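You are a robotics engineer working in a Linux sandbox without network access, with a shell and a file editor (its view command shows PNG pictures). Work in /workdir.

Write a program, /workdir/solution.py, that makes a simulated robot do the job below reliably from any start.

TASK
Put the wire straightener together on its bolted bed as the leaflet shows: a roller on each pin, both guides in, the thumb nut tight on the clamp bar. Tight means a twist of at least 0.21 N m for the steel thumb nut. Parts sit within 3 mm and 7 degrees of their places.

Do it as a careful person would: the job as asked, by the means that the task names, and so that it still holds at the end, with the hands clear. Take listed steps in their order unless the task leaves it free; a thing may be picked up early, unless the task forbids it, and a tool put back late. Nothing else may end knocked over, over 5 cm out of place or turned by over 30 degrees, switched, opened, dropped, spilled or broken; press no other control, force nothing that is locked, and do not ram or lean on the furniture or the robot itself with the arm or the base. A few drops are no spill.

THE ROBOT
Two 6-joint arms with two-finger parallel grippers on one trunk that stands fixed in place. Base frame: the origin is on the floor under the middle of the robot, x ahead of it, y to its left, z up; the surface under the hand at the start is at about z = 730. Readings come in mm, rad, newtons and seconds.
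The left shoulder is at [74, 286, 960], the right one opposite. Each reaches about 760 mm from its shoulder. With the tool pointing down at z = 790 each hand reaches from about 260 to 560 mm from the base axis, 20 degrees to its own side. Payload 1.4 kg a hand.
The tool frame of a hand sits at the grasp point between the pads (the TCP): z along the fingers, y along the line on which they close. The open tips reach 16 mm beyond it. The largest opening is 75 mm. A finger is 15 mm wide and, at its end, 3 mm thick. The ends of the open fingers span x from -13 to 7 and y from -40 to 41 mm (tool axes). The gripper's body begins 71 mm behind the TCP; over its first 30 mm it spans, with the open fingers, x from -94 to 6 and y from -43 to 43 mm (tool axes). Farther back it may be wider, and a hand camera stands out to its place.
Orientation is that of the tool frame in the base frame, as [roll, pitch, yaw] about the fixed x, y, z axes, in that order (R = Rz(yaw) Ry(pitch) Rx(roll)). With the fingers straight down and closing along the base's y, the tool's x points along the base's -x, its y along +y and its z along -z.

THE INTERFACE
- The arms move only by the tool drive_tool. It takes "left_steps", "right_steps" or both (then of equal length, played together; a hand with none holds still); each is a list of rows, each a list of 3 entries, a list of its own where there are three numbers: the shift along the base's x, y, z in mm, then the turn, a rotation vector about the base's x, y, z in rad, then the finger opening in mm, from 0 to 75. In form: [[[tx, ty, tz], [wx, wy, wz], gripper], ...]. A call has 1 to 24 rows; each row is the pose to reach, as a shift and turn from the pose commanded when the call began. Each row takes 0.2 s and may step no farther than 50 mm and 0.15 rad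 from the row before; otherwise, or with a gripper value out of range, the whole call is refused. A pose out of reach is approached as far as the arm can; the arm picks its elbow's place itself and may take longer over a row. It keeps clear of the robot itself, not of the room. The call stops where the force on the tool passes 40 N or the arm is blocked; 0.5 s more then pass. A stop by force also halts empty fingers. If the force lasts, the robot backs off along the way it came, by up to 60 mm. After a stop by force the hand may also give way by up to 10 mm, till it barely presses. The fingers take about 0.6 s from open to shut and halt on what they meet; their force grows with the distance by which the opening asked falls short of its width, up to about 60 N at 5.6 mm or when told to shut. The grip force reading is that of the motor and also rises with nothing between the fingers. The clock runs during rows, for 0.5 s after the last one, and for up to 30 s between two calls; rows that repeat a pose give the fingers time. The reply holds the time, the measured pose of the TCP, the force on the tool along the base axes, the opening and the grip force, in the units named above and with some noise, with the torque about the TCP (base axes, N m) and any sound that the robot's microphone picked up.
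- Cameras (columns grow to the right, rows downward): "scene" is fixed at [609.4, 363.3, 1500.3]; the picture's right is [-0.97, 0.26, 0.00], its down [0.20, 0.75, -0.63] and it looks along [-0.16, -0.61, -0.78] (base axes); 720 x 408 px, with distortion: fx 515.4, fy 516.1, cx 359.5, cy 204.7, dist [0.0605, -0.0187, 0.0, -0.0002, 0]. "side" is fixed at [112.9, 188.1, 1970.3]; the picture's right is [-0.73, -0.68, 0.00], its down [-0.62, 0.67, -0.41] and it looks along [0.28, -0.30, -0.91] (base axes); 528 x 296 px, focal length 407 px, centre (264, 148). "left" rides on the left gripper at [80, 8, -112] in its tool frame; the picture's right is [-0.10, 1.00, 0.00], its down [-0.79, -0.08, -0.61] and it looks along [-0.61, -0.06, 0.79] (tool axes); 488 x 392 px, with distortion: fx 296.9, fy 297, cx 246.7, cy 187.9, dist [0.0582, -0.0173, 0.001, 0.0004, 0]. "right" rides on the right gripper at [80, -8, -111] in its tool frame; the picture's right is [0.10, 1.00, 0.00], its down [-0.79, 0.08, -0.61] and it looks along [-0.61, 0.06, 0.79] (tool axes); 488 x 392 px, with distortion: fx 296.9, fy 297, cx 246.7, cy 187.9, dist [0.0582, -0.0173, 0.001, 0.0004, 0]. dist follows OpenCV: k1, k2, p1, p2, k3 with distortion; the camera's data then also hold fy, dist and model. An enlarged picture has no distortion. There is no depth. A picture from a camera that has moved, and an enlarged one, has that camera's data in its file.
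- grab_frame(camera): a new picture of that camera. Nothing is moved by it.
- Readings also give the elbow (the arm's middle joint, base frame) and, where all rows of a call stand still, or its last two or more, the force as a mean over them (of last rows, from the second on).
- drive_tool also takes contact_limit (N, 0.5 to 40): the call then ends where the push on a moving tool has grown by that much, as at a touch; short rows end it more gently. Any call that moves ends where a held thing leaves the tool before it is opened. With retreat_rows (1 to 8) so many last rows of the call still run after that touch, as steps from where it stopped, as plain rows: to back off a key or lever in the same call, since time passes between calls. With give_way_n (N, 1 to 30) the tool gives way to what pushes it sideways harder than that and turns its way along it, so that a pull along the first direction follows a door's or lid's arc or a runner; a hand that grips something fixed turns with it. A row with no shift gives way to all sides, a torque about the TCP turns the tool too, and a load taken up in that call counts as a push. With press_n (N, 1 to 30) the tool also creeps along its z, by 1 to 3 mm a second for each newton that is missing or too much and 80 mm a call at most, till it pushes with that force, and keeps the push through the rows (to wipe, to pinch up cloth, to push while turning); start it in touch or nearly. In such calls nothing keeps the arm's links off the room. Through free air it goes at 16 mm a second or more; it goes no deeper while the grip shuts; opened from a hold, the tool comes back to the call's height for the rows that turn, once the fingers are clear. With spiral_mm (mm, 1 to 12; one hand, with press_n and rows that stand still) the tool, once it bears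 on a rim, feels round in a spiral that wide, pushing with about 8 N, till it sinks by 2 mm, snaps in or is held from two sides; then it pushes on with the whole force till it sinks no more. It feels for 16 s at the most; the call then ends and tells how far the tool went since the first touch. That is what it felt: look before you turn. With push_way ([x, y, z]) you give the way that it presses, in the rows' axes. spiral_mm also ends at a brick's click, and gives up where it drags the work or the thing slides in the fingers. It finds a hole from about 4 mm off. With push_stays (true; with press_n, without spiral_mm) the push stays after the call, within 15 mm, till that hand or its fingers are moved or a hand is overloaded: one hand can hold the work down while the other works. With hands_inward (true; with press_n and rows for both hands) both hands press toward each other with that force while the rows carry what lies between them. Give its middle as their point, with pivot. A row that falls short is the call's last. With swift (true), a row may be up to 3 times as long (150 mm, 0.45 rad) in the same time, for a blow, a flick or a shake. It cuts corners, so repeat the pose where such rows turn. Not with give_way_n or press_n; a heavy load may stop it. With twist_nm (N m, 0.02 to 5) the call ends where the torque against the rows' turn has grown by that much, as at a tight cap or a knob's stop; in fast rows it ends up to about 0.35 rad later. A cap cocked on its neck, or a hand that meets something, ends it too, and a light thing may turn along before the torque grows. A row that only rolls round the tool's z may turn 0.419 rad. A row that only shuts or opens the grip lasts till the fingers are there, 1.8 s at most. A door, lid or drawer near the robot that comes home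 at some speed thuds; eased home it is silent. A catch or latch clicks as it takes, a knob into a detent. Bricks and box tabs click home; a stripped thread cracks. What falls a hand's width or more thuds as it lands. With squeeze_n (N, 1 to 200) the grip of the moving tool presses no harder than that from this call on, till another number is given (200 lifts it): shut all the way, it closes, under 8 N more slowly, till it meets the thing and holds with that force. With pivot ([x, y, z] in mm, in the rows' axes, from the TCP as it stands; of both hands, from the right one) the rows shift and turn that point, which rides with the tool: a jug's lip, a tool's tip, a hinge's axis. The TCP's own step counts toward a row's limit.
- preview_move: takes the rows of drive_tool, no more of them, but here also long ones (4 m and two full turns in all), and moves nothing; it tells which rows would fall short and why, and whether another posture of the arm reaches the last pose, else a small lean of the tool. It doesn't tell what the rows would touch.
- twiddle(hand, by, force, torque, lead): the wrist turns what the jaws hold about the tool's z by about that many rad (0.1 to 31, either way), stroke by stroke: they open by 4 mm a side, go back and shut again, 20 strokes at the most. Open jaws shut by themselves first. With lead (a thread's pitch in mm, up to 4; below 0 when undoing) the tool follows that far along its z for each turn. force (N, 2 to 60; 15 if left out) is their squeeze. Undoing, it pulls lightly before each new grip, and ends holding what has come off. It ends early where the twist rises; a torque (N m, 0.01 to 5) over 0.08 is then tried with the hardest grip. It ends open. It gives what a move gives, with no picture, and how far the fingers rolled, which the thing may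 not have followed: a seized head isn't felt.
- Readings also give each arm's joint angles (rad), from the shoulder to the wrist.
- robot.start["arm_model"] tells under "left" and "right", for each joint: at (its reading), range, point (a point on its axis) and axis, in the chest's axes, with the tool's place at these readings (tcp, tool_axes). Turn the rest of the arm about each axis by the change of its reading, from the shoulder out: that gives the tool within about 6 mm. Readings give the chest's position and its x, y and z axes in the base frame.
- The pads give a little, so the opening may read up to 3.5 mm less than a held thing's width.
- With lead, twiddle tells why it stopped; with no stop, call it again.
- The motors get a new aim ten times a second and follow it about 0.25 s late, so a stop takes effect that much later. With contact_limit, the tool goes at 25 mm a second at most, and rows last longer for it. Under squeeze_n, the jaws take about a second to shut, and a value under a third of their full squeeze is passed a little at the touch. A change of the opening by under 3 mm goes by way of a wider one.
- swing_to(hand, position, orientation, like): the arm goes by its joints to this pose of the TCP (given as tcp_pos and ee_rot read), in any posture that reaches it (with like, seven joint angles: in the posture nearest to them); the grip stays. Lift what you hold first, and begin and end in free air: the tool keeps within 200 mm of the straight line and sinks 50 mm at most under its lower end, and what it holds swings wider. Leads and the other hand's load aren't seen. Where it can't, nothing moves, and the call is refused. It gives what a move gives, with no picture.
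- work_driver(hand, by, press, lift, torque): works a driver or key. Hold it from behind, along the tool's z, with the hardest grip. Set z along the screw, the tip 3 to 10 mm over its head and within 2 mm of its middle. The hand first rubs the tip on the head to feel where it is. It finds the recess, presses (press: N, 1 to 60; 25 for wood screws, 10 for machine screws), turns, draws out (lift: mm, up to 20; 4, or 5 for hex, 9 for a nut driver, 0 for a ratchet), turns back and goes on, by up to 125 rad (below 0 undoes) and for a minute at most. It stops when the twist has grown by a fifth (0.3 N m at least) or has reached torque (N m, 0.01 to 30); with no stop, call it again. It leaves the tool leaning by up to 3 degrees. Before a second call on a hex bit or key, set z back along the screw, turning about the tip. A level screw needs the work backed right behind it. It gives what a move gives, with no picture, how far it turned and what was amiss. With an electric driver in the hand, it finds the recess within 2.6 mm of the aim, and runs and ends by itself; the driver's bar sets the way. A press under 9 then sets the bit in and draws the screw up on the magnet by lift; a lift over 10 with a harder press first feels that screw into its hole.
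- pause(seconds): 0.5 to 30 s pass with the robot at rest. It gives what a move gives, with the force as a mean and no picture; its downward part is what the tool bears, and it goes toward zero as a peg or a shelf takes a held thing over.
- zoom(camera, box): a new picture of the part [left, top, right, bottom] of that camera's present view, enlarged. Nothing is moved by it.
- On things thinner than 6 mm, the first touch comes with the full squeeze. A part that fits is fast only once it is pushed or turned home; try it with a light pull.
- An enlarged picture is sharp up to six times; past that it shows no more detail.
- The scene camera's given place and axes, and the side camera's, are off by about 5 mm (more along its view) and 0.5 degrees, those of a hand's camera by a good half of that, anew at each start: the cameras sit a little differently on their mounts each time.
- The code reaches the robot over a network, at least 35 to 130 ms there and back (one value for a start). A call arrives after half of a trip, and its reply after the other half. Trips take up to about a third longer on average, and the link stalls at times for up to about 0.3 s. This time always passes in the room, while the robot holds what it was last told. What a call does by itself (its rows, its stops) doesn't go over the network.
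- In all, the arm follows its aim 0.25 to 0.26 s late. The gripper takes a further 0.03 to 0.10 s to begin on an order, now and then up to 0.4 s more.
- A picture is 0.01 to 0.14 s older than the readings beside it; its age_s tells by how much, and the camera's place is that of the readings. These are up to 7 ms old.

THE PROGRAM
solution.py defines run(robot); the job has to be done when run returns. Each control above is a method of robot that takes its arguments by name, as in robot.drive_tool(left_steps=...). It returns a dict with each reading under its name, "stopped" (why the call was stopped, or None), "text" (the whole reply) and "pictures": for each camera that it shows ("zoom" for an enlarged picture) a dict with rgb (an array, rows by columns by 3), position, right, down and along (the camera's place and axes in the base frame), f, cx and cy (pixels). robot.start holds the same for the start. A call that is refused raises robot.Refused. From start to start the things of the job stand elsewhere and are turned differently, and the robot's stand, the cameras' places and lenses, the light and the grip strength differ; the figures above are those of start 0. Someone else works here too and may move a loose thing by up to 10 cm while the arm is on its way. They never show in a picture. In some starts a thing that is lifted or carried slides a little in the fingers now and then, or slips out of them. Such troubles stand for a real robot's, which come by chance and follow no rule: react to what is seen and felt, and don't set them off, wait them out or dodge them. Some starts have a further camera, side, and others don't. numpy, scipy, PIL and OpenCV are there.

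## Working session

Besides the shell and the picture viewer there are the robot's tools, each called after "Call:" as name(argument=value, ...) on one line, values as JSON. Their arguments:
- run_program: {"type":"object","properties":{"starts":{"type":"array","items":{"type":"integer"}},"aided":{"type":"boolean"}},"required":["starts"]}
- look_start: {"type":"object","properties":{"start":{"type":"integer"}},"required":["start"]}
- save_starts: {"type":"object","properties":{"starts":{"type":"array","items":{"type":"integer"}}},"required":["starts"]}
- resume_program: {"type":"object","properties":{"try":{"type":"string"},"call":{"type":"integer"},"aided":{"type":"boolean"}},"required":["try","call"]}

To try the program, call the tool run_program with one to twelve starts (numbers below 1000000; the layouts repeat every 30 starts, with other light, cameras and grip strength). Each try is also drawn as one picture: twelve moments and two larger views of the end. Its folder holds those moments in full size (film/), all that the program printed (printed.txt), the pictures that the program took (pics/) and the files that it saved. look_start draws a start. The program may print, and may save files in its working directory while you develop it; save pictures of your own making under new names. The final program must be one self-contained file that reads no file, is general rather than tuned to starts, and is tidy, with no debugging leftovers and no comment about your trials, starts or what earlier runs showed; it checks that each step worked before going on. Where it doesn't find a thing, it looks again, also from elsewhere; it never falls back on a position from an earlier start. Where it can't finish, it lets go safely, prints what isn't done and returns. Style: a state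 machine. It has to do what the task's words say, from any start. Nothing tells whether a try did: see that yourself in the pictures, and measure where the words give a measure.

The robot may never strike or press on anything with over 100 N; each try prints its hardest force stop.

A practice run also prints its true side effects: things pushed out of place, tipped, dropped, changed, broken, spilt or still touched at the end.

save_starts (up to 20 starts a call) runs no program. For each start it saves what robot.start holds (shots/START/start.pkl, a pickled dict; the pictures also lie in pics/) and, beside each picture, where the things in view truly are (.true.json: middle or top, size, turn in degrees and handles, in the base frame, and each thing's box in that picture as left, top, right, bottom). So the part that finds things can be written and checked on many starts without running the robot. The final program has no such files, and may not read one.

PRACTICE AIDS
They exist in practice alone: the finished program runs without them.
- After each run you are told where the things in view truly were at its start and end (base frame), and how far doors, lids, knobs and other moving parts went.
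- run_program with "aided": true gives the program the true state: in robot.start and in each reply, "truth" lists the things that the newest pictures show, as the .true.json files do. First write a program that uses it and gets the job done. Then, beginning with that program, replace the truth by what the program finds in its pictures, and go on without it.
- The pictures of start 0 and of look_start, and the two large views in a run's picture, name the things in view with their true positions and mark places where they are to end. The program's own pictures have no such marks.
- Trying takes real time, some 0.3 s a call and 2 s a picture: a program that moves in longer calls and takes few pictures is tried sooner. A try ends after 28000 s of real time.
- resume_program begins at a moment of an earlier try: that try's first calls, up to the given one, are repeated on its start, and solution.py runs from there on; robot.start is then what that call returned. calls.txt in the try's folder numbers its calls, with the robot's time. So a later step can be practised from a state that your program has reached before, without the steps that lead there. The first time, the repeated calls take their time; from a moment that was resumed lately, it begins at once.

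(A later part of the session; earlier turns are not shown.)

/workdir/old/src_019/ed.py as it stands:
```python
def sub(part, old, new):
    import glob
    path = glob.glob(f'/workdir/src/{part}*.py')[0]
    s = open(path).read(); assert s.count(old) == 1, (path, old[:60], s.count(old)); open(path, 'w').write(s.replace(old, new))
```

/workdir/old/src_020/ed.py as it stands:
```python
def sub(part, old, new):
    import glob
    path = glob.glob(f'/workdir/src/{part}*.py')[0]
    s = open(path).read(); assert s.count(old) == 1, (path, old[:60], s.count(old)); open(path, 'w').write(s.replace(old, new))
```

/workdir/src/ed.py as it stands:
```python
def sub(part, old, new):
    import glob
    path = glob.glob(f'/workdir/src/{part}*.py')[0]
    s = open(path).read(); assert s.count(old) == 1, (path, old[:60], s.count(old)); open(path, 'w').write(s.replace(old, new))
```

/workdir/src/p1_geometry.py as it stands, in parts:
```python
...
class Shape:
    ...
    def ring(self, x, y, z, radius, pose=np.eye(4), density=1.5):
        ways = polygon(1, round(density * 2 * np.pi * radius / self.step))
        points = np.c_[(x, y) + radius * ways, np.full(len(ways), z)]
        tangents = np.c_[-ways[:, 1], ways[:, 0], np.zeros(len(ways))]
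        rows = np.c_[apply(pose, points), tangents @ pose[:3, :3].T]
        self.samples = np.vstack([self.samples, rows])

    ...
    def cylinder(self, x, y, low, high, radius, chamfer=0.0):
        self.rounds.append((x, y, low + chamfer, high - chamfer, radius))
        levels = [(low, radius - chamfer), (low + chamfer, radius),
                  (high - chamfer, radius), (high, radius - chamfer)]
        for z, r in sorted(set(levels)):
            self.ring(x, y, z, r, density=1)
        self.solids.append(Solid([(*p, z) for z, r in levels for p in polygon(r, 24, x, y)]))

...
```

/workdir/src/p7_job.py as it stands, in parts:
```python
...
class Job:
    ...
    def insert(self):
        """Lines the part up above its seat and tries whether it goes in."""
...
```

```bash
cd /workdir; grep -h -i "out of reach\|fall" runs/020_start*/log.txt | head -8; grep -n "DEPTH roller" runs/020_start*/log.txt | cut -c1-220 | head -90
```

```text
  84  128.9   TEXT left hand out of reach, approached as far as the arm can: row 1 (row 1: the arm can't take that pose from this posture; short by 0.0 mm and 0.052 rad)
  51   98.0   TEXT left hand out of reach, approached as far as the arm can: row 6 (row 6: the arm would meet the other arm; short by 4.0 mm and 0.105 rad)
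  53   98.9   TEXT left hand out of reach, approached as far as the arm can: row 1 (row 1: the arm would meet the other arm; short by 6.0 mm and 0.122 rad)
  55   99.8   TEXT left hand out of reach, approached as far as the arm can: row 1 (row 1: the arm would meet the other arm; short by 11.0 mm and 0.122 rad)
  56  100.5   TEXT left hand out of reach, approached as far as the arm can: row 1 (row 1: the arm would meet the other arm; short by 11.0 mm and 0.122 rad)
  57  101.3   TEXT left hand out of reach, approached as far as the arm can: row 1 (row 1: the arm would meet the other arm; short by 10.0 mm and 0.122 rad)
  58  102.1   TEXT left hand out of reach, approached as far as the arm can: row 1 (row 1: the arm would meet the other arm; short by 11.0 mm and 0.122 rad)
  60  103.7   TEXT left hand out of reach, approached as far as the arm can: row 1 (row 1: the arm would meet the other arm; short by 10.0 mm and 0.122 rad)
runs/020_start0/log.txt:484: 414  697.3   DEPTH roller try 0 aim [0. 0.] seen 2.0 [0.  0.6] kin 4.0 truth [-8.5 19.8 59. ] yaw 176 tilt 2
runs/020_start0/log.txt:494: 422  706.8   DEPTH roller try 1 aim [-0.  -0.8] seen 2.0 [ 1.3 -1.1] kin 3.1 truth [-7.5 18.8 59. ] yaw 176 tilt 1
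runs/020_start0/log.txt:504: 430  715.5   DEPTH roller try 2 aim [-1.2 -0.5] seen 2.0 [0.8 1.6] kin 3.8 truth [-7.5 20.8 59. ] yaw 176 tilt 2
runs/020_start0/log.txt:514: 438  724.4   DEPTH roller try 3 aim [-1.8 -1.5] seen 1.9 [ 0.1 -0.2] kin 3.6 truth [-8.5 19.8 59. ] yaw 176 tilt 2
runs/020_start0/log.txt:524: 446  733.5   DEPTH roller try 4 aim [-2.7 -1.6] seen 1.8 [-2.4 -0.8] kin 3.0 truth [-11.5  18.8  59. ] yaw 176 tilt 2
runs/020_start0/log.txt:534: 454  742.1   DEPTH roller try 5 aim [-1.7 -1.5] seen 2.0 [-0.1  0.1] kin 3.5 truth [-8.5 19.8 59. ] yaw 176 tilt 2
runs/020_start0/log.txt:544: 462  751.0   DEPTH roller try 6 aim [-2.1 -2.2] seen 1.9 [-2.  -1.6] kin 3.1 truth [-10.5  17.8  59. ] yaw 176 tilt 2
runs/020_start0/log.txt:554: 470  759.9   DEPTH roller try 7 aim [-1.9  0. ] seen 1.9 [0.4 1.1] kin 3.3 truth [-8.5 20.8 59. ] yaw 175 tilt 2
runs/020_start0/log.txt:564: 478  768.7   DEPTH roller try 8 aim [-3.  -0.3] seen 1.9 [0.1 1. ] kin 3.1 truth [-8.5 20.8 59. ] yaw 175 tilt 2
runs/020_start0/log.txt:574: 486  777.4   DEPTH roller try 9 aim [-2.5 -2.6] seen 1.9 [-0.7 -1.3] kin 2.9 truth [-9.5 18.8 59. ] yaw 175 tilt 2
runs/020_start0/log.txt:584: 494  786.6   DEPTH roller try 10 aim [-3.8 -0.2] seen 1.8 [-1.5  0.7] kin 3.0 truth [-10.5  20.8  59. ] yaw 176 tilt 2
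runs/020_start0/log.txt:594: 502  795.6   DEPTH roller try 11 aim [-0.2 -1.1] seen 2.0 [2.6 0.5] kin 3.3 truth [-6.5 19.8 59. ] yaw 175 tilt 2
runs/020_start0/log.txt:632: 528  837.2   DEPTH roller try 0 aim [0. 0.] seen 2.0 [3.8 2. ] kin 3.5 truth [-5.5 21.8 58. ] yaw 165 tilt 2
runs/020_start0/log.txt:642: 536  845.8   DEPTH roller try 1 aim [-1. -1.] seen 1.7 [-0. -0.] kin 3.3 truth [-8.5 20.8 59. ] yaw 165 tilt 1
runs/020_start0/log.txt:652: 544  854.7   DEPTH roller try 2 aim [-1. -1.] seen 1.9 [3.5 2.1] kin 3.2 truth [-5.5 21.8 59. ] yaw 164 tilt 2
runs/020_start0/log.txt:662: 552  863.4   DEPTH roller try 3 aim [-2. -2.] seen 1.7 [ 0.3 -0.3] kin 3.0 truth [-8.5 19.8 59. ] yaw 165 tilt 2
runs/020_start0/log.txt:672: 560  872.3   DEPTH roller try 4 aim [-2.6 -1.1] seen 1.7 [-0.8  0.3] kin 3.1 truth [-9.5 20.8 59. ] yaw 164 tilt 2
runs/020_start0/log.txt:682: 568  881.1   DEPTH roller try 5 aim [-1.  -0.9] seen 1.8 [1.8 0.9] kin 2.9 truth [-7.5 20.8 59. ] yaw 164 tilt 2
runs/020_start0/log.txt:692: 576  889.6   DEPTH roller try 6 aim [-2.6 -2.9] seen 1.6 [-0.4 -1.9] kin 2.7 truth [-9.5 17.8 59. ] yaw 164 tilt 2
runs/020_start0/log.txt:702: 584  898.7   DEPTH roller try 7 aim [-2.5  0.1] seen 1.7 [-1.1  1.4] kin 2.8 truth [-9.5 21.8 59. ] yaw 164 tilt 2
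runs/020_start0/log.txt:712: 592  907.4   DEPTH roller try 8 aim [-0.6 -2.1] seen 2.1 [4.1 2.1] kin 3.5 truth [-4.5 21.8 58. ] yaw 164 tilt 2
runs/020_start0/log.txt:722: 600  915.9   DEPTH roller try 9 aim [-1.6 -3.1] seen 1.6 [-0.5 -2. ] kin 3.1 truth [-9.5 18.8 59. ] yaw 164 tilt 2
runs/020_start0/log.txt:732: 608  924.9   DEPTH roller try 10 aim [-0.5 -2.4] seen 1.7 [ 1.2 -0.8] kin 3.1 truth [-7.5 19.8 59. ] yaw 164 tilt 2
runs/020_start0/log.txt:742: 616  933.8   DEPTH roller try 11 aim [-1.3  0.1] seen 1.8 [1.5 1.7] kin 3.2 truth [-7.5 21.8 59. ] yaw 164 tilt 2
runs/020_start0/log.txt:783: 645  977.5   DEPTH roller try 0 aim [0. 0.] seen 2.3 [1.7 0.5] kin 3.7 truth [-7.5 19.8 59. ] yaw 164 tilt 2
runs/020_start0/log.txt:793: 653  986.4   DEPTH roller try 1 aim [-1.1 -0.2] seen 2.4 [2.1 2.2] kin 3.4 truth [-6.5 21.8 59. ] yaw 164 tilt 2
runs/020_start0/log.txt:803: 661  995.3   DEPTH roller try 2 aim [-2.1 -1.2] seen 2.2 [-1.3  0.6] kin 3.5 truth [-10.5  19.8  59. ] yaw 164 tilt 2
runs/020_start0/log.txt:813: 669 1004.2   DEPTH roller try 3 aim [-1.3 -1.8] seen 2.3 [0.4 0.4] kin 3.7 truth [-8.5 19.8 59. ] yaw 164 tilt 2
runs/020_start0/log.txt:823: 677 1012.5   DEPTH roller try 4 aim [-1.8 -2.6] seen 2.0 [-1.  -1.5] kin 3.8 truth [-9.5 17.8 59. ] yaw 164 tilt 2
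runs/020_start0/log.txt:833: 685 1021.4   DEPTH roller try 5 aim [-0.9 -2.2] seen 2.3 [ 0.7 -0.3] kin 4.0 truth [-8.5 18.8 59. ] yaw 164 tilt 2
runs/020_start0/log.txt:843: 693 1030.2   DEPTH roller try 6 aim [-1.6 -2.2] seen 2.2 [-0.5 -0.6] kin 3.4 truth [-9.5 18.8 59. ] yaw 164 tilt 2
runs/020_start0/log.txt:853: 701 1039.3   DEPTH roller try 7 aim [-1.5  0.1] seen 2.2 [-0.3  1.3] kin 3.5 truth [-8.5 20.8 59. ] yaw 164 tilt 2
runs/020_start0/log.txt:863: 709 1047.7   DEPTH roller try 8 aim [-0.2 -3.2] seen 2.1 [ 1.7 -0.7] kin 3.6 truth [-6.5 18.8 59. ] yaw 164 tilt 2
runs/020_start0/log.txt:873: 717 1056.8   DEPTH roller try 9 aim [-1.1 -4. ] seen 2.1 [ 0.7 -3.9] kin 3.3 truth [-7.5 15.8 59. ] yaw 164 tilt 2
runs/020_start0/log.txt:883: 725 1065.8   DEPTH roller try 10 aim [-1.2 -2.8] seen 2.2 [-1.3 -1.9] kin 4.1 truth [-9.5 17.8 59. ] yaw 164 tilt 2
runs/020_start0/log.txt:893: 733 1074.6   DEPTH roller try 11 aim [-2.8 -0.2] seen 2.1 [-1.8  1.1] kin 3.7 truth [-10.5  20.8  59. ] yaw 164 tilt 2
runs/020_start0/log.txt:932: 760 1115.7   DEPTH roller try 0 aim [0. 0.] seen 1.9 [2.4 2.1] kin 4.3 truth [-6.5 21.8 59. ] yaw 154 tilt 2
runs/020_start0/log.txt:942: 768 1124.6   DEPTH roller try 1 aim [-1. -1.] seen 1.8 [1.3 0.7] kin 3.0 truth [-7.5 20.8 59. ] yaw 155 tilt 2
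runs/020_start0/log.txt:952: 776 1133.2   DEPTH roller try 2 aim [-1.9 -1.6] seen 1.7 [ 0.2 -0.3] kin 3.0 truth [-8.5 19.8 59. ] yaw 155 tilt 2
runs/020_start0/log.txt:962: 784 1142.0   DEPTH roller try 3 aim [-2.6 -1.1] seen 1.6 [-0.8  0.3] kin 2.6 truth [-9.5 20.8 59. ] yaw 155 tilt 2
runs/020_start0/log.txt:972: 792 1151.1   DEPTH roller try 4 aim [-2.1 -2.4] seen 1.7 [ 0.1 -0.6] kin 3.2 truth [-8.5 19.8 59. ] yaw 155 tilt 2
runs/020_start0/log.txt:982: 800 1159.9   DEPTH roller try 5 aim [-2.5 -0.3] seen 1.7 [-0.7  1.4] kin 3.1 truth [-9.5 21.8 59. ] yaw 155 tilt 2
runs/020_start0/log.txt:992: 808 1168.7   DEPTH roller try 6 aim [-2.9 -2.9] seen 1.7 [-0.6 -1.1] kin 2.6 truth [-9.5 18.8 59. ] yaw 155 tilt 2
runs/020_start0/log.txt:1002: 816 1177.8   DEPTH roller try 7 aim [-0.6 -3. ] seen 1.6 [ 0.3 -2.1] kin 3.1 truth [-8.5 17.8 59. ] yaw 155 tilt 1
runs/020_start0/log.txt:1012: 824 1186.7   DEPTH roller try 8 aim [ 0.2 -2.1] seen 1.6 [ 1.5 -1.2] kin 3.4 truth [-7.5 18.8 59. ] yaw 155 tilt 2
runs/020_start0/log.txt:1022: 832 1195.4   DEPTH roller try 9 aim [-3.4 -1.4] seen 1.6 [-0.4  0.5] kin 2.7 truth [-9.5 20.8 59. ] yaw 155 tilt 2
runs/020_start0/log.txt:1032: 840 1204.3   DEPTH roller try 10 aim [-4.4 -2. ] seen 1.5 [-3.7 -0.2] kin 2.4 truth [-12.5  19.8  59. ] yaw 155 tilt 2
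runs/020_start0/log.txt:1042: 848 1213.2   DEPTH roller try 11 aim [-3.4 -2.4] seen 1.5 [-0.7 -2.9] kin 2.3 truth [-9.5 16.8 59. ] yaw 155 tilt 1
runs/020_start0/log.txt:1081: 875 1255.5   DEPTH roller try 0 aim [0. 0.] seen 4.9 [1.9 1.8] kin 6.4 truth [-6.5 21.8 56. ] yaw 166 tilt 2
runs/020_start0/log.txt:1115: 899 1289.2   DEPTH roller try 0 aim [0. 0.] seen 2.4 [2.3 0.9] kin 4.4 truth [ -6.3 -31.2  59. ] yaw -61 tilt 2
runs/020_start0/log.txt:1125: 907 1298.3   DEPTH roller try 1 aim [-1.  -0.5] seen 2.5 [-0.9 -0.3] kin 4.0 truth [ -9.3 -32.2  59. ] yaw -61 tilt 2
runs/020_start0/log.txt:1173: 947 1366.4   DEPTH roller try 0 aim [0. 0.] seen -2.7 [ 0.3 -0.1] kin -0.2 truth [ -7.3 -32.2  64. ] yaw 167 tilt 1
runs/020_start0/log.txt:1183: 955 1374.7   DEPTH roller try 1 aim [-0.7  0. ] seen -2.8 [2.3 1.6] kin 0.0 truth [ -6.3 -30.2  64. ] yaw 166 tilt 1
runs/020_start0/log.txt:1193: 963 1383.3   DEPTH roller try 2 aim [-1.7 -0.8] seen -3.0 [-1.  -0.4] kin 0.1 truth [ -9.3 -32.2  64. ] yaw 166 tilt 2
runs/020_start0/log.txt:1203: 971 1392.2   DEPTH roller try 3 aim [-0.9  0.2] seen -2.7 [-0.5  0.2] kin -0.5 truth [ -8.3 -32.2  64. ] yaw 166 tilt 0
runs/020_start0/log.txt:1220: 983 1403.8   DEPTH roller try 0 aim [0. 0.] seen -2.9 [0.9 0.6] kin -1.0 truth [ -7.3 -31.2  64. ] yaw 165 tilt 1
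runs/020_start0/log.txt:1230: 991 1412.1   DEPTH roller try 1 aim [-0.7 -0.5] seen -3.3 [0.7 0.4] kin -0.4 truth [ -7.3 -31.2  64. ] yaw 165 tilt 2
runs/020_start0/log.txt:1240: 999 1420.8   DEPTH roller try 2 aim [-1.4 -0.9] seen -3.1 [-1.2 -0.6] kin -0.8 truth [ -9.3 -32.2  64. ] yaw 165 tilt 1
runs/020_start0/log.txt:1250:1007 1429.4   DEPTH roller try 3 aim [-0.6 -1. ] seen -2.8 [ 0.2 -0.4] kin -0.0 truth [ -8.3 -32.2  64. ] yaw 165 tilt 0
runs/020_start0/log.txt:1260:1015 1437.5   DEPTH roller try 4 aim [-1.4  0.5] seen -3.0 [-0.4  1.2] kin 0.6 truth [ -8.3 -31.2  64. ] yaw 165 tilt 1
runs/020_start0/log.txt:1270:1023 1446.1   DEPTH roller try 5 aim [-0.3 -2.1] seen -3.3 [ 0.3 -2.8] kin -0.0 truth [ -8.3 -35.2  64. ] yaw 165 tilt 1
runs/020_start0/log.txt:1280:1031 1455.1   DEPTH roller try 6 aim [ 0. -1.] seen -3.6 [4.3 0.3] kin -1.4 truth [ -4.3 -32.2  64. ] yaw 165 tilt 2
runs/020_start0/log.txt:1290:1039 1463.5   DEPTH roller try 7 aim [-1.  -1.6] seen -3.4 [ 0.2 -1.6] kin -0.1 truth [ -8.3 -33.2  64. ] yaw 165 tilt 1
runs/020_start0/log.txt:1300:1047 1472.3   DEPTH roller try 8 aim [-3.   0.4] seen -3.2 [-3.   0.6] kin -0.6 truth [-11.3 -31.2  64. ] yaw 165 tilt 1
runs/020_start0/log.txt:1310:1055 1480.7   DEPTH roller try 9 aim [ 1.  -0.8] seen -3.3 [2.8 0.5] kin 0.1 truth [ -5.3 -32.2  64. ] yaw 165 tilt 1
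runs/020_start0/log.txt:1327:1067 1493.2   DEPTH roller try 0 aim [0. 0.] seen -4.1 [8.2 4.4] kin -1.7 truth [  0.7 -28.1  65. ] yaw 175 tilt 1
runs/020_start0/log.txt:1337:1075 1501.6   DEPTH roller try 1 aim [-1. -1.] seen -4.8 [7.8 5.6] kin -2.1 truth [ -0.3 -27.1  65. ] yaw 175 tilt 3
runs/020_start0/log.txt:1347:1083 1510.4   DEPTH roller try 2 aim [-2. -2.] seen -4.3 [3.9 1.1] kin -1.7 truth [ -4.3 -31.2  65. ] yaw 175 tilt 3
runs/020_start0/log.txt:1357:1091 1519.2   DEPTH roller try 3 aim [-3.  -2.6] seen -4.9 [7.  3.7] kin -2.5 truth [ -1.3 -29.2  65. ] yaw 175 tilt 3
runs/020_start0/log.txt:1367:1099 1528.2   DEPTH roller try 4 aim [-4.  -3.6] seen -3.7 [ 0.6 -2.2] kin -1.4 truth [ -7.3 -35.2  64. ] yaw 175 tilt 2
runs/020_start0/log.txt:1377:1107 1537.0   DEPTH roller try 5 aim [-4.3 -2.6] seen -4.1 [1.1 0.2] kin -1.7 truth [ -7.3 -32.2  64. ] yaw 175 tilt 2
runs/020_start0/log.txt:1387:1115 1545.8   DEPTH roller try 6 aim [-5.4 -2.7] seen -4.0 [0.6 1.2] kin -1.9 truth [ -7.3 -31.2  64. ] yaw 175 tilt 2
runs/020_start0/log.txt:1397:1123 1554.6   DEPTH roller try 7 aim [-5.9 -3.5] seen -3.8 [-0.4 -0.1] kin -1.5 truth [ -9.3 -33.2  64. ] yaw 175 tilt 2
runs/020_start0/log.txt:1407:1131 1563.3   DEPTH roller try 8 aim [-6.2 -3.6] seen -4.0 [ 0.6 -0.2] kin -1.3 truth [ -8.3 -33.2  64. ] yaw 175 tilt 2
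runs/020_start0/log.txt:1417:1139 1572.1   DEPTH roller try 9 aim [-7.4 -3.4] seen -3.8 [-1.8  0.6] kin -1.8 truth [-10.3 -32.2  64. ] yaw 175 tilt 2
runs/020_start0/log.txt:1427:1147 1581.0   DEPTH roller try 10 aim [-6.8 -4.6] seen -3.9 [-2.  -1.5] kin -1.5 truth [-10.3 -34.2  64. ] yaw 175 tilt 2
runs/020_start0/log.txt:1437:1155 1589.9   DEPTH roller try 11 aim [-5.8 -4.1] seen -3.8 [-1.5 -1.4] kin -1.5 truth [-10.3 -34.2  64. ] yaw 175 tilt 2
runs/020_start0/log.txt:1476:1182 1632.5   DEPTH roller try 0 aim [0. 0.] seen -3.2 [0.5 0.5] kin -0.2 truth [ -7.3 -31.2  64. ] yaw 164 tilt 2
runs/020_start0/log.txt:1486:1190 1641.0   DEPTH roller try 1 aim [-0.7 -0.5] seen -3.0 [ 0.5 -0.1] kin -0.9 truth [ -7.3 -31.2  64. ] yaw 164 tilt 2
runs/020_start0/log.txt:1496:1198 1649.5   DEPTH roller try 2 aim [-1.5 -0.6] seen -3.1 [-0.9  0. ] kin -0.3 truth [ -8.3 -31.2  64. ] yaw 164 tilt 2
runs/020_start0/log.txt:1506:1206 1658.1   DEPTH roller try 3 aim [-0.7 -1.7] seen -2.8 [ 0.1 -0.2] kin -0.6 truth [ -8.3 -32.2  64. ] yaw 164 tilt 1
runs/020_start0/log.txt:1516:1214 1666.2   DEPTH roller try 4 aim [-1.  -2.5] seen -3.0 [-0.9 -2.9] kin -0.1 truth [ -9.3 -34.2  64. ] yaw 164 tilt 2
runs/020_start0/log.txt:1526:1222 1675.2   DEPTH roller try 5 aim [-0.9  1.2] seen -3.3 [0.3 2.5] kin -0.9 truth [ -7.3 -29.2  64. ] yaw 163 tilt 2
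runs/020_start0/log.txt:1536:1230 1683.8   DEPTH roller try 6 aim [-0.3 -2. ] seen -3.4 [ 1.6 -1.4] kin -0.4 truth [ -6.3 -33.2  64. ] yaw 163 tilt 2
runs/020_start0/log.txt:1546:1238 1692.5   DEPTH roller try 7 aim [-2.6 -1.2] seen -3.1 [-2.1 -1. ] kin -0.7 truth [-10.3 -32.2  64. ] yaw 163 tilt 2
runs/020_start0/log.txt:1556:1246 1701.1   DEPTH roller try 8 aim [-2.2  0.8] seen -3.2 [-1.9  0.9] kin -0.6 truth [ -9.3 -30.2  64. ] yaw 163 tilt 2
runs/020_start0/log.txt:1566:1254 1709.8   DEPTH roller try 9 aim [1.1 0.4] seen -3.3 [0.9 0.6] kin -0.8 truth [ -7.3 -31.2  64. ] yaw 163 tilt 1
runs/020_start0/log.txt:1576:1262 1718.1   DEPTH roller try 10 aim [-0.2 -1.8] seen -3.6 [ 1.1 -0.2] kin 0.0 truth [ -6.3 -32.2  64. ] yaw 163 tilt 2
runs/020_start0/log.txt:1586:1270 1727.1   DEPTH roller try 11 aim [-1.  -2.4] seen -3.2 [ 1.  -0.9] kin -0.8 truth [ -7.3 -32.2  64. ] yaw 163 tilt 2
runs/020_start0/log.txt:1625:1297 1768.2   DEPTH roller try 0 aim [0. 0.] seen -3.2 [1.6 0.8] kin -0.1 truth [ -6.3 -30.2  64. ] yaw 161 tilt 2
```

```bash
cd /workdir; for s in 020_start4 020_start12 020_start2 019_start0 019_start7; do echo $s; grep "DEPTH roller" runs/$s/log.txt | sed -E 's/ +/ /g' | cut -d' ' -f2,6- | cut -c1-130 | head -24; done
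```

```text
020_start4
486 try 0 aim [0. 0.] seen 2.3 [1.8 0.8] kin 4.7 truth [-14. 18.9 59. ] yaw -117 tilt 2
494 try 1 aim [-1.2 -0.4] seen 2.1 [0.7 0.5] kin 4.0 truth [-14. 18.9 59. ] yaw -117 tilt 2
502 try 2 aim [-1.9 -0.9] seen 2.2 [-0.3 0.4] kin 3.3 truth [-15. 18.9 59. ] yaw -117 tilt 2
510 try 3 aim [-1.8 -1.7] seen 2.1 [ 0.1 -1.7] kin 2.6 truth [-15. 16.9 59. ] yaw -117 tilt 2
518 try 4 aim [-2.7 -0.8] seen 2.2 [-1.4 0.3] kin 3.0 truth [-16. 18.9 59. ] yaw -117 tilt 2
526 try 5 aim [-1.2 -1.6] seen 2.1 [ 0.9 -0.6] kin 3.3 truth [-14. 17.9 59. ] yaw -117 tilt 2
534 try 6 aim [-2.8 -1.6] seen 2.2 [-0.7 0.2] kin 3.0 truth [-16. 18.9 59. ] yaw -117 tilt 2
542 try 7 aim [-2.2 0.6] seen 2.2 [-2.7 0.2] kin 3.6 truth [-18. 19. 59.] yaw -117 tilt 2
550 try 8 aim [-1.2 1.5] seen 2.1 [-1. 1.7] kin 3.5 truth [-16. 19.9 59. ] yaw -117 tilt 2
558 try 9 aim [-1.6 -1.8] seen 2.0 [-0.3 -0.8] kin 3.2 truth [-16. 17.9 59. ] yaw -117 tilt 2
566 try 10 aim [-0.2 1.3] seen 2.2 [1.7 2.2] kin 3.2 truth [-13. 20.9 59. ] yaw -117 tilt 2
574 try 11 aim [-2.9 -2.5] seen 2.1 [-2.1 -2.2] kin 4.0 truth [-18. 16. 59.] yaw -117 tilt 2
601 try 0 aim [0. 0.] seen 2.1 [1. 0.3] kin 4.5 truth [-14. 18.9 59. ] yaw -116 tilt 2
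609 try 1 aim [-1. -0.4] seen 2.2 [0.6 0.6] kin 4.0 truth [-15. 18.9 59. ] yaw -116 tilt 2
617 try 2 aim [-1.5 -1.1] seen 2.1 [-2.7 -1. ] kin 3.2 truth [-17. 18. 59.] yaw -116 tilt 2
625 try 3 aim [-0.5 -0.8] seen 2.2 [-1.1 -1. ] kin 3.3 truth [-16. 17.9 59. ] yaw -116 tilt 2
633 try 4 aim [-0.2 0.2] seen 2.2 [1.8 0.3] kin 3.8 truth [-13. 18.9 59. ] yaw -116 tilt 2
641 try 5 aim [-1.2 0.2] seen 2.1 [0.1 0.6] kin 3.2 truth [-14. 18.9 59. ] yaw -116 tilt 2
649 try 6 aim [-0.8 -1.2] seen 2.2 [1.3 0.2] kin 3.2 truth [-13. 18.9 59. ] yaw -116 tilt 2
657 try 7 aim [-2.6 -0.3] seen 2.2 [-1.6 0.5] kin 3.2 truth [-16. 18.9 59. ] yaw -116 tilt 2
665 try 8 aim [-1. -2.1] seen 2.1 [-0.1 -1.4] kin 3.5 truth [-15. 17.9 59. ] yaw -117 tilt 2
673 try 9 aim [-1.6 1. ] seen 2.2 [0.2 1.4] kin 3.2 truth [-15. 19.9 59. ] yaw -117 tilt 2
681 try 10 aim [-0.4 -2.4] seen 2.1 [ 0.5 -1.7] kin 3.0 truth [-14. 16.9 59. ] yaw -117 tilt 2
689 try 11 aim [-2.4 1.1] seen 2.0 [-1.3 1.2] kin 3.2 truth [-16. 19.9 59. ] yaw -117 tilt 2
020_start12
438 try 0 aim [0. 0.] seen 2.3 [1.4 1.6] kin 4.0 truth [-21.1 20.7 59. ] yaw -69 tilt 2
446 try 1 aim [-0.7 -0.8] seen 2.4 [-0.5 -0.1] kin 3.3 truth [-23.1 18.7 59. ] yaw -70 tilt 1
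454 try 2 aim [ 0. -1.] seen 2.4 [-1. -1.1] kin 3.8 truth [-23.1 16.7 59. ] yaw -70 tilt 1
462 try 3 aim [ 0.8 -0.3] seen 2.2 [2.7 0.9] kin 3.5 truth [-19.1 18.7 59. ] yaw -70 tilt 2
470 try 4 aim [-0.2 -0.8] seen 2.2 [ 1. -0.4] kin 4.2 truth [-21.1 17.7 59. ] yaw -70 tilt 2
478 try 5 aim [-1.5 0.4] seen 2.2 [0.3 1.1] kin 3.5 truth [-21.1 19.7 59. ] yaw -70 tilt 2
486 try 6 aim [-2.7 0.2] seen 2.2 [-1.6 -0.1] kin 3.3 truth [-23.1 18.7 59. ] yaw -70 tilt 1
494 try 7 aim [-0.8 -1.7] seen 2.2 [ 0.7 -0.3] kin 3.6 truth [-21.1 17.7 59. ] yaw -70 tilt 2
502 try 8 aim [-2.4 0.7] seen 2.3 [0.2 1.7] kin 3.5 truth [-22.1 19.7 59. ] yaw -70 tilt 2
510 try 9 aim [-1.5 -2.9] seen 2.3 [-0.6 -1. ] kin 3.2 truth [-22.1 17.7 59. ] yaw -70 tilt 2
518 try 10 aim [-3. 0.2] seen 2.2 [-0.3 1.6] kin 2.8 truth [-22.1 19.7 59. ] yaw -70 tilt 2
526 try 11 aim [-1.1 -3.4] seen 2.2 [ 0.4 -1.4] kin 3.1 truth [-21.1 16.7 59. ] yaw -70 tilt 2
553 try 0 aim [0. 0.] seen 2.0 [1.6 0.9] kin 4.2 truth [-20.1 18.7 59. ] yaw -69 tilt 2
561 try 1 aim [-1. -0.5] seen 2.3 [1.9 1.5] kin 3.6 truth [-19.1 19.7 59. ] yaw -69 tilt 2
569 try 2 aim [-2. -1.2] seen 2.1 [0.7 0.9] kin 4.3 truth [-20.1 18.7 59. ] yaw -69 tilt 2
577 try 3 aim [-2.5 -1.9] seen 1.8 [-2.2 -1.7] kin 3.5 truth [-23.1 16.7 59. ] yaw -69 tilt 2
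585 try 4 aim [-1.5 -1.1] seen 2.3 [1.4 1.3] kin 3.3 truth [-20.1 19.7 59. ] yaw -69 tilt 2
593 try 5 aim [-2.4 -1.9] seen 2.0 [-0.2 0.4] kin 2.6 truth [-21.1 18.7 59. ] yaw -69 tilt 2
601 try 6 aim [-2.1 -2.7] seen 1.8 [ 0.4 -1.3] kin 3.3 truth [-21.1 16.7 59. ] yaw -70 tilt 2
609 try 7 aim [-3.4 -1.7] seen 2.0 [-1.5 -0.2] kin 2.9 truth [-23.1 17.7 59. ] yaw -69 tilt 2
617 try 8 aim [-2.1 -2.4] seen 1.9 [-0.6 -2.2] kin 3.1 truth [-22.1 15.7 59. ] yaw -70 tilt 2
625 try 9 aim [-2.5 0.1] seen 2.0 [-2.8 0. ] kin 2.8 truth [-24.1 17.7 59. ] yaw -70 tilt 2
633 try 10 aim [-1.5 0.9] seen 2.1 [0.7 2. ] kin 2.4 truth [-21.1 19.7 59. ] yaw -69 tilt 2
641 try 11 aim [-1. -1.3] seen 1.9 [ 0. -2.1] kin 3.0 truth [-21.1 16.7 59. ] yaw -69 tilt 2
020_start2
450 try 0 aim [0. 0.] seen 1.6 [1.8 0.8] kin 4.2 truth [-7.5 32. 59. ] yaw -72 tilt 2
458 try 1 aim [-1.1 -0.4] seen 1.8 [0.7 0.3] kin 3.6 truth [-8.5 31. 59. ] yaw -72 tilt 1
466 try 2 aim [-1.9 -0.8] seen 1.7 [-0.4 -0.2] kin 3.2 truth [-9.5 31. 59. ] yaw -72 tilt 2
474 try 3 aim [-1.9 -0.6] seen 1.9 [-0. 0.6] kin 3.2 truth [-7.5 32. 59. ] yaw -72 tilt 2
482 try 4 aim [-1.6 -2.1] seen 1.6 [ 0.2 -1.2] kin 3.2 truth [-8.5 30. 59. ] yaw -72 tilt 2
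490 try 5 aim [-3.2 -0.7] seen 1.8 [-1. 0.3] kin 2.5 truth [-9.5 31. 59. ] yaw -72 tilt 2
498 try 6 aim [-3.2 -2.2] seen 1.7 [-1.5 -0.8] kin 2.7 truth [-10.5 30. 59. ] yaw -72 tilt 2
506 try 7 aim [-2.1 0.8] seen 1.6 [-2.4 -0.1] kin 3.5 truth [-10.5 31. 59. ] yaw -72 tilt 1
514 try 8 aim [-1.1 1.8] seen 1.6 [-0. 1.6] kin 3.2 truth [-8.5 33. 59. ] yaw -72 tilt 1
522 try 9 aim [ 0.5 -1.2] seen 1.8 [ 1. -0.5] kin 4.1 truth [-6.5 31. 59. ] yaw -72 tilt 1
530 try 10 aim [-0.3 -2.6] seen 1.5 [ 1.5 -1.4] kin 3.6 truth [-6.5 30. 59. ] yaw -72 tilt 2
538 try 11 aim [-2. -3.] seen 1.7 [-0.9 -1.5] kin 2.4 truth [-9.5 29. 59. ] yaw -72 tilt 2
565 try 0 aim [0. 0.] seen 2.3 [1.7 2.3] kin 3.8 truth [-6.5 33. 59. ] yaw -64 tilt 2
573 try 1 aim [-0.8 -1. ] seen 2.1 [-0.6 -1.8] kin 4.1 truth [-9.5 29. 59. ] yaw -65 tilt 2
581 try 2 aim [-0.5 0.1] seen 2.3 [-0.2 1.2] kin 2.8 truth [-8.5 31. 59. ] yaw -64 tilt 1
589 try 3 aim [-0.2 -0.8] seen 2.2 [1.5 0. ] kin 4.0 truth [-7.5 31. 59. ] yaw -64 tilt 2
597 try 4 aim [-1.3 -1. ] seen 2.3 [-0.1 0. ] kin 3.3 truth [-7.5 32. 59. ] yaw -64 tilt 2
605 try 5 aim [-2.1 -1.1] seen 2.1 [-1.6 -1.1] kin 3.0 truth [-8.5 30. 59. ] yaw -64 tilt 2
613 try 6 aim [-0.3 -1.2] seen 1.9 [ 2.6 -0.2] kin 3.6 truth [-6.5 30. 59. ] yaw -64 tilt 2
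621 try 7 aim [-1.8 -1.2] seen 2.2 [-0.5 0.7] kin 3.4 truth [-8.5 31. 59. ] yaw -65 tilt 2
629 try 8 aim [-0.8 -2.5] seen 2.0 [-1.1 -2.4] kin 3.3 truth [-9.5 28. 59. ] yaw -64 tilt 2
637 try 9 aim [ 0.1 -1.7] seen 2.1 [ 0.2 -0.6] kin 3.3 truth [-6.5 31. 59. ] yaw -65 tilt 1
645 try 10 aim [-2.1 0.1] seen 2.4 [-0.7 0.1] kin 3.6 truth [-7.5 32. 59. ] yaw -65 tilt 2
653 try 11 aim [ 0.4 -2.2] seen 2.1 [ 1.4 -1.7] kin 3.5 truth [-7.5 29. 59. ] yaw -64 tilt 2
019_start0
019_start7
```

```bash
cd /workdir; sed -n 474,505p runs/020_start0/log.txt | cut -c1-230; sed -n 1070,1085p runs/020_start0/log.txt | cut -c1-230
```

```text
 406  690.3   travel r (-9.3 25.2 92.1 yaw -150 lean 25.1) miss [-2.7 3.1 0.7 | 0.0 -0.1 -0.2] F [-1.  -1.   0.1] gap 30.8
 407  690.3   camera pic 408 wide False sup 0.71 shown 0.41 [0.2 0.1 -0.1 | 0.1 -0.1 0.2] sd [0.5 0.6 0.5 | 0.2 0.2 0.1]
 407  690.3 INSERT cpu 44
 408  690.3   HOLD roller pic 409 sups 0.75/27 0.75/27 0.34/1 0.25/-2 change [0.6 0.4 -1.7 | 0.2 1.7 -0.8] now (-10.8 29.1 78.7 yaw 31 lean 1.6) truth [-12.5  22.8  81. ] yaw 177 tilt 1
 409  692.1   glide r (-8.3 25.2 85.8 yaw -151 lean 26.8) miss [-0.5 -1.7 -3.0 | -0.3 0.4 -0.1] F [ 5.5  3.3 -1.6] gap 30.8
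 410  692.1   camera pic 411 wide False sup 0.66 shown 0.43 [-0.1 -0.4 -1.3 | -0.3 0.0 -0.1] sd [0.4 0.6 0.5 | 0.2 0.2 0.1]
 410  692.1   fit PIN pic 411 sup 0.53 shown 0.31 [0.1 -0.2 -0.0 | 0.0 0.0 0.0] sd [0.2 0.1 0.1 | 0.2 0.2 1.0]
 411  693.6   glide r (-8.0 24.8 80.8 yaw -151 lean 26.8) miss [-1.1 -0.7 -1.9 | -0.0 0.3 0.1] F [ 3.7  3.5 -1.4] gap 30.8
 412  695.3   glide r (-8.0 24.8 75.8 yaw -151 lean 26.8) miss [1.7 0.8 1.4 | 0.3 -0.3 0.0] F [-3.8 -2.8 -0.2] gap 30.8
 414  697.3   camera pic 415 wide False sup 0.67 shown 0.39 [-0.2 0.8 2.0 | 0.3 -0.2 0.1] sd [0.3 0.6 0.5 | 0.2 0.1 0.1]
 414  697.3   DEPTH roller try 0 aim [0. 0.] seen 2.0 [0.  0.6] kin 4.0 truth [-8.5 19.8 59. ] yaw 176 tilt 2
 415  699.4   glide r (-8.0 24.8 86.8 yaw -151 lean 26.8) miss [-1.1 -1.0 0.0 | 0.1 -0.0 0.1] F [ 0.5  0.5 -2.7] gap 30.8
 415  699.4 INSERT cpu 45
 416  699.4   HOLD roller pic 417 sups 0.74/27 0.74/27 0.38/-1 0.35/-2 change [-0.0 0.0 0.0 | 0.0 0.0 -0.1] now (-7.8 25.2 72.7 yaw 30 lean 0.0) truth [-10.5  18.8  74. ] yaw 176 tilt 1
 417  700.9   glide r (-8.1 24.7 85.8 yaw -151 lean 26.8) miss [0.4 -0.4 3.8 | -0.1 -0.1 -0.0] F [-2.7 -2.4  0.9] gap 30.8
 418  700.9   camera pic 419 wide False sup 0.69 shown 0.40 [-0.1 0.6 1.4 | 0.3 -0.1 0.1] sd [0.4 0.6 0.5 | 0.1 0.2 0.1]
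 418  700.9   fit PIN pic 419 sup 0.53 shown 0.67 [0.3 -0.1 0.0 | 0.0 0.0 0.0] sd [0.2 0.1 0.1 | 0.2 0.2 1.0]
 419  703.1   glide r (-7.8 24.0 80.8 yaw -151 lean 26.8) miss [-0.9 -2.2 -0.4 | -0.1 0.3 -0.1] F [-4.1 -3.5 -0.1] gap 30.8
 420  704.8   glide r (-7.8 24.0 75.8 yaw -151 lean 26.8) miss [-1.0 0.4 -1.7 | -0.1 -0.0 0.1] F [ 2.1  0.6 -0.7] gap 30.8
 422  706.8   camera pic 423 wide False sup 0.67 shown 0.40 [0.2 -0.5 1.1 | -0.0 -0.1 -0.1] sd [0.3 0.6 0.5 | 0.2 0.1 0.1]
 422  706.8   DEPTH roller try 1 aim [-0.  -0.8] seen 2.0 [ 1.3 -1.1] kin 3.1 truth [-7.5 18.8 59. ] yaw 176 tilt 1
 423  708.8   glide r (-7.8 24.0 86.8 yaw -151 lean 26.8) miss [0.4 0.0 -1.8 | -0.2 0.0 0.0] F [ 1.6  0.7 -1.9] gap 30.8
 423  708.8 INSERT cpu 45
 424  708.8   HOLD roller pic 425 sups 0.74/27 0.74/27 0.35/-3 0.33/-1 change [-0.0 0.0 0.0 | -0.0 0.0 0.1] now (-6.3 25.3 71.1 yaw 30 lean 0.1) truth [-8.5 17.8 71. ] yaw 176 tilt 1
 425  710.2   glide r (-7.8 24.8 85.8 yaw -151 lean 26.8) miss [0.9 1.1 1.0 | 0.1 -0.0 0.1] F [3.1 2.1 0.1] gap 30.8
 426  710.2   camera pic 427 wide False sup 0.70 shown 0.40 [0.4 -1.2 -0.9 | -0.2 0.1 -0.1] sd [0.4 0.6 0.5 | 0.2 0.2 0.1]
 426  710.2   fit PIN pic 427 sup 0.41 shown 0.61 [0.4 -0.2 0.0 | 0.1 0.1 0.0] sd [0.2 0.2 0.1 | 0.2 0.2 1.0]
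 427  712.1   glide r (-9.0 24.3 80.8 yaw -151 lean 26.8) miss [-0.7 -0.5 -1.5 | -0.3 0.0 0.0] F [ 5.5  4.5 -1.5] gap 30.8
 428  713.5   glide r (-9.0 24.3 75.8 yaw -151 lean 26.8) miss [-0.4 -0.1 1.0 | -0.1 0.1 0.1] F [-1.9 -1.4 -0.1] gap 30.8
 430  715.5   camera pic 431 wide False sup 0.67 shown 0.39 [-0.1 1.0 1.7 | 0.1 -0.2 0.1] sd [0.3 0.6 0.5 | 0.2 0.1 0.1]
 430  715.5   DEPTH roller try 2 aim [-1.2 -0.5] seen 2.0 [0.8 1.6] kin 3.8 truth [-7.5 20.8 59. ] yaw 176 tilt 2
 431  717.5   glide r (-9.0 24.3 86.8 yaw -151 lean 26.8) miss [-0.0 0.2 -1.8 | 0.0 -0.1 0.1] F [ 0.7  1.  -2.9] gap 30.8
 866 1246.0 CARRY cpu 88
 867 1248.7   travel r (-6.7 25.7 92.9 yaw -150 lean 25.2) miss [-1.7 -1.5 1.0 | -0.0 0.0 -0.2] F [-5.3 -2.7 -0.8] gap 29.8
 868 1248.7   camera pic 869 wide False sup 0.72 shown 0.40 [0.2 0.4 -0.4 | 0.1 -0.1 0.2] sd [0.5 0.6 0.5 | 0.1 0.2 0.1]
 868 1248.7 INSERT cpu 88
 869 1248.7   HOLD roller pic 870 sups 0.72/26 0.72/26 0.72/26 0.37/1 change [0.7 0.4 -1.5 | -0.1 1.6 1.0] now (-9.3 23.9 78.4 yaw -1 lean 1.7) truth [-11.5  17.8  80. ] yaw 165 tilt 1
 870 1250.5   glide r (-5.8 25.9 86.8 yaw -149 lean 26.9) miss [-2.5 -0.1 -2.6 | -0.4 0.4 0.1] F [ 2.   2.4 -2.2] gap 29.8
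 871 1250.5   camera pic 872 wide False sup 0.69 shown 0.42 [-0.3 -0.8 -1.1 | -0.2 0.2 -0.1] sd [0.4 0.6 0.5 | 0.2 0.2 0.1]
 871 1250.5   fit PIN pic 872 sup 0.45 shown 0.28 [0.3 -0.1 -0.0 | 0.0 0.0 0.0] sd [0.2 0.2 0.1 | 0.2 0.2 1.0]
 872 1252.1   glide r (-5.8 25.9 81.8 yaw -149 lean 26.9) miss [-0.6 -0.1 -1.7 | -0.1 0.1 0.2] F [-0.3  0.2 -1.6] gap 29.8
 873 1253.5   glide r (-5.8 25.9 76.8 yaw -149 lean 26.9) miss [0.7 0.3 1.2 | -0.1 -0.1 -0.0] F [-1.3 -0.3 -0.3] gap 29.8
 875 1255.5   camera pic 876 wide False sup 0.68 shown 0.40 [0.4 0.3 1.5 | -0.0 -0.3 0.0] sd [0.3 0.5 0.4 | 0.1 0.1 0.1]
 875 1255.5   DEPTH roller try 0 aim [0. 0.] seen 4.9 [1.9 1.8] kin 6.4 truth [-6.5 21.8 56. ] yaw 166 tilt 2
 875 1255.5 LOWER cpu 88
 876 1257.4 RELEASE cpu 88
 877 1258.6   fingers 37.72623556396194 -> 37.9 0.1 N, hand moved [0.7 0.5 0.2 | 0.1 -0.1 0.1]
 878 1259.8   glide r (-1.7 28.3 74.3 yaw -149 lean 27.2) miss [1.2 1.4 -0.3 | 0.3 -0.3 0.1] F [-0.7  0.1 -1.9] gap 37.9
```

```bash
cd /workdir; cat > /tmp/e1.py <<'EOF'
import sys; sys.path.insert(0,'/workdir/src')
from ed import sub
sub('p2','''    roller.cylinder(0, 0, -7, 7, 16)
    for z in (-7, 7):
        roller.ring(0, 0, z, 5.3)
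''','''    roller.cylinder(0, 0, -7, 7, 16, 0.85)
    roller.rounds = [(0, 0, -6.15, -2.15, 16), (0, 0, 2.15, 6.15, 16)]      # parted by the groove
    for side in (-1, 1):
        roller.ring(0, 0, 2.15 * side, 16, density=1)
        roller.ring(0, 0, 7 * side, 5.25)
''')
EOF
python3 /tmp/e1.py; sed -i 's/^if __name__.*/if __name__=="__main__":\n    test(ROLLER.shape,"new"); sys.exit()/' dev/roller.py; time python3 dev/roller.py; cat dev/sight.py | head -60
```

```text
52 14
new held depth,dx,dy,dz,ry,sup [-0.    1.85 -0.18 -2.92 -1.26  0.74] sd [0.24 0.23 0.09 0.29 0.31 0.02] [0.0, 0.1, -0.0, -0.2, 0.2]
    seat ray,up,side,sup [ 0.33  0.26 -0.15  0.7 ] sd [0.85 0.4  0.71 0.03]
import sys;sys.path.insert(0,'/workdir/src')
from rec import *
B=pickle.load(open('/workdir/dev/beds.pkl','rb'))
class Rb:pass
def sightings(run):
    s=int(run.split('start')[1]);R=load(run);r=Rb();r.start=shot(s)
    M=(B[s%30]+B[s%30+30])/2;base=inv(shift(M[:2,3],730)@about(Z,yaw_of(M)))
    arms={k:Arm(r,k) for k in SHOULDERS};out={k:[] for k in arms}
    for a in arms.values():a.find_fingers(a.lens);a.shoulder=base@a.shoulder
    for q in R:
        if q.get('shape')!='BED' or 'before' not in q or q['support']<.55:continue
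        v=q['view'];c=[]
        for side,a in arms.items():
            rd=inv(shift(SHOULDERS[side]))@v['read_pose']@inv(a.read_mount);j,sp=backward(rd)
            c.append((abs(np.array(v['focal'])-a.lens.focal).sum()*0+(0 if (j>JOINT_RANGES[:,0]-.02).all() and (j<JOINT_RANGES[:,1]+.02).all() and sp<517 else 9)+abs(j[4])+.3*abs(j[5]),side,j))
        try: side=picfile(run,q['pic']).split('_')[-1][:-4];j=[x for x in c if x[1]==side][0][2]
        except Exception: _,side,j=min(c,key=lambda x:x[0])
        out[side].append((q['pic'],j,v['pose']@inv(arms[side].mount)))
    return arms,out
if __name__=='__main__':
    D={}
    for f in sorted(glob.glob('/workdir/runs/*/rec.pkl')):
        run=f.split('/')[-2]
        try:arms,out=sightings(run)
        except Exception as e:print(run,'x',repr(e)[:50]);continue
        D[run]={k:(arms[k].shoulder,out[k]) for k in out};print(run,{k:len(v) for k,v in out.items()},end='; ')
    pickle.dump(D,open('/workdir/dev/sight.pkl','wb'))
real	0m9.481s
user	0m9.267s
sys	0m0.814s
```

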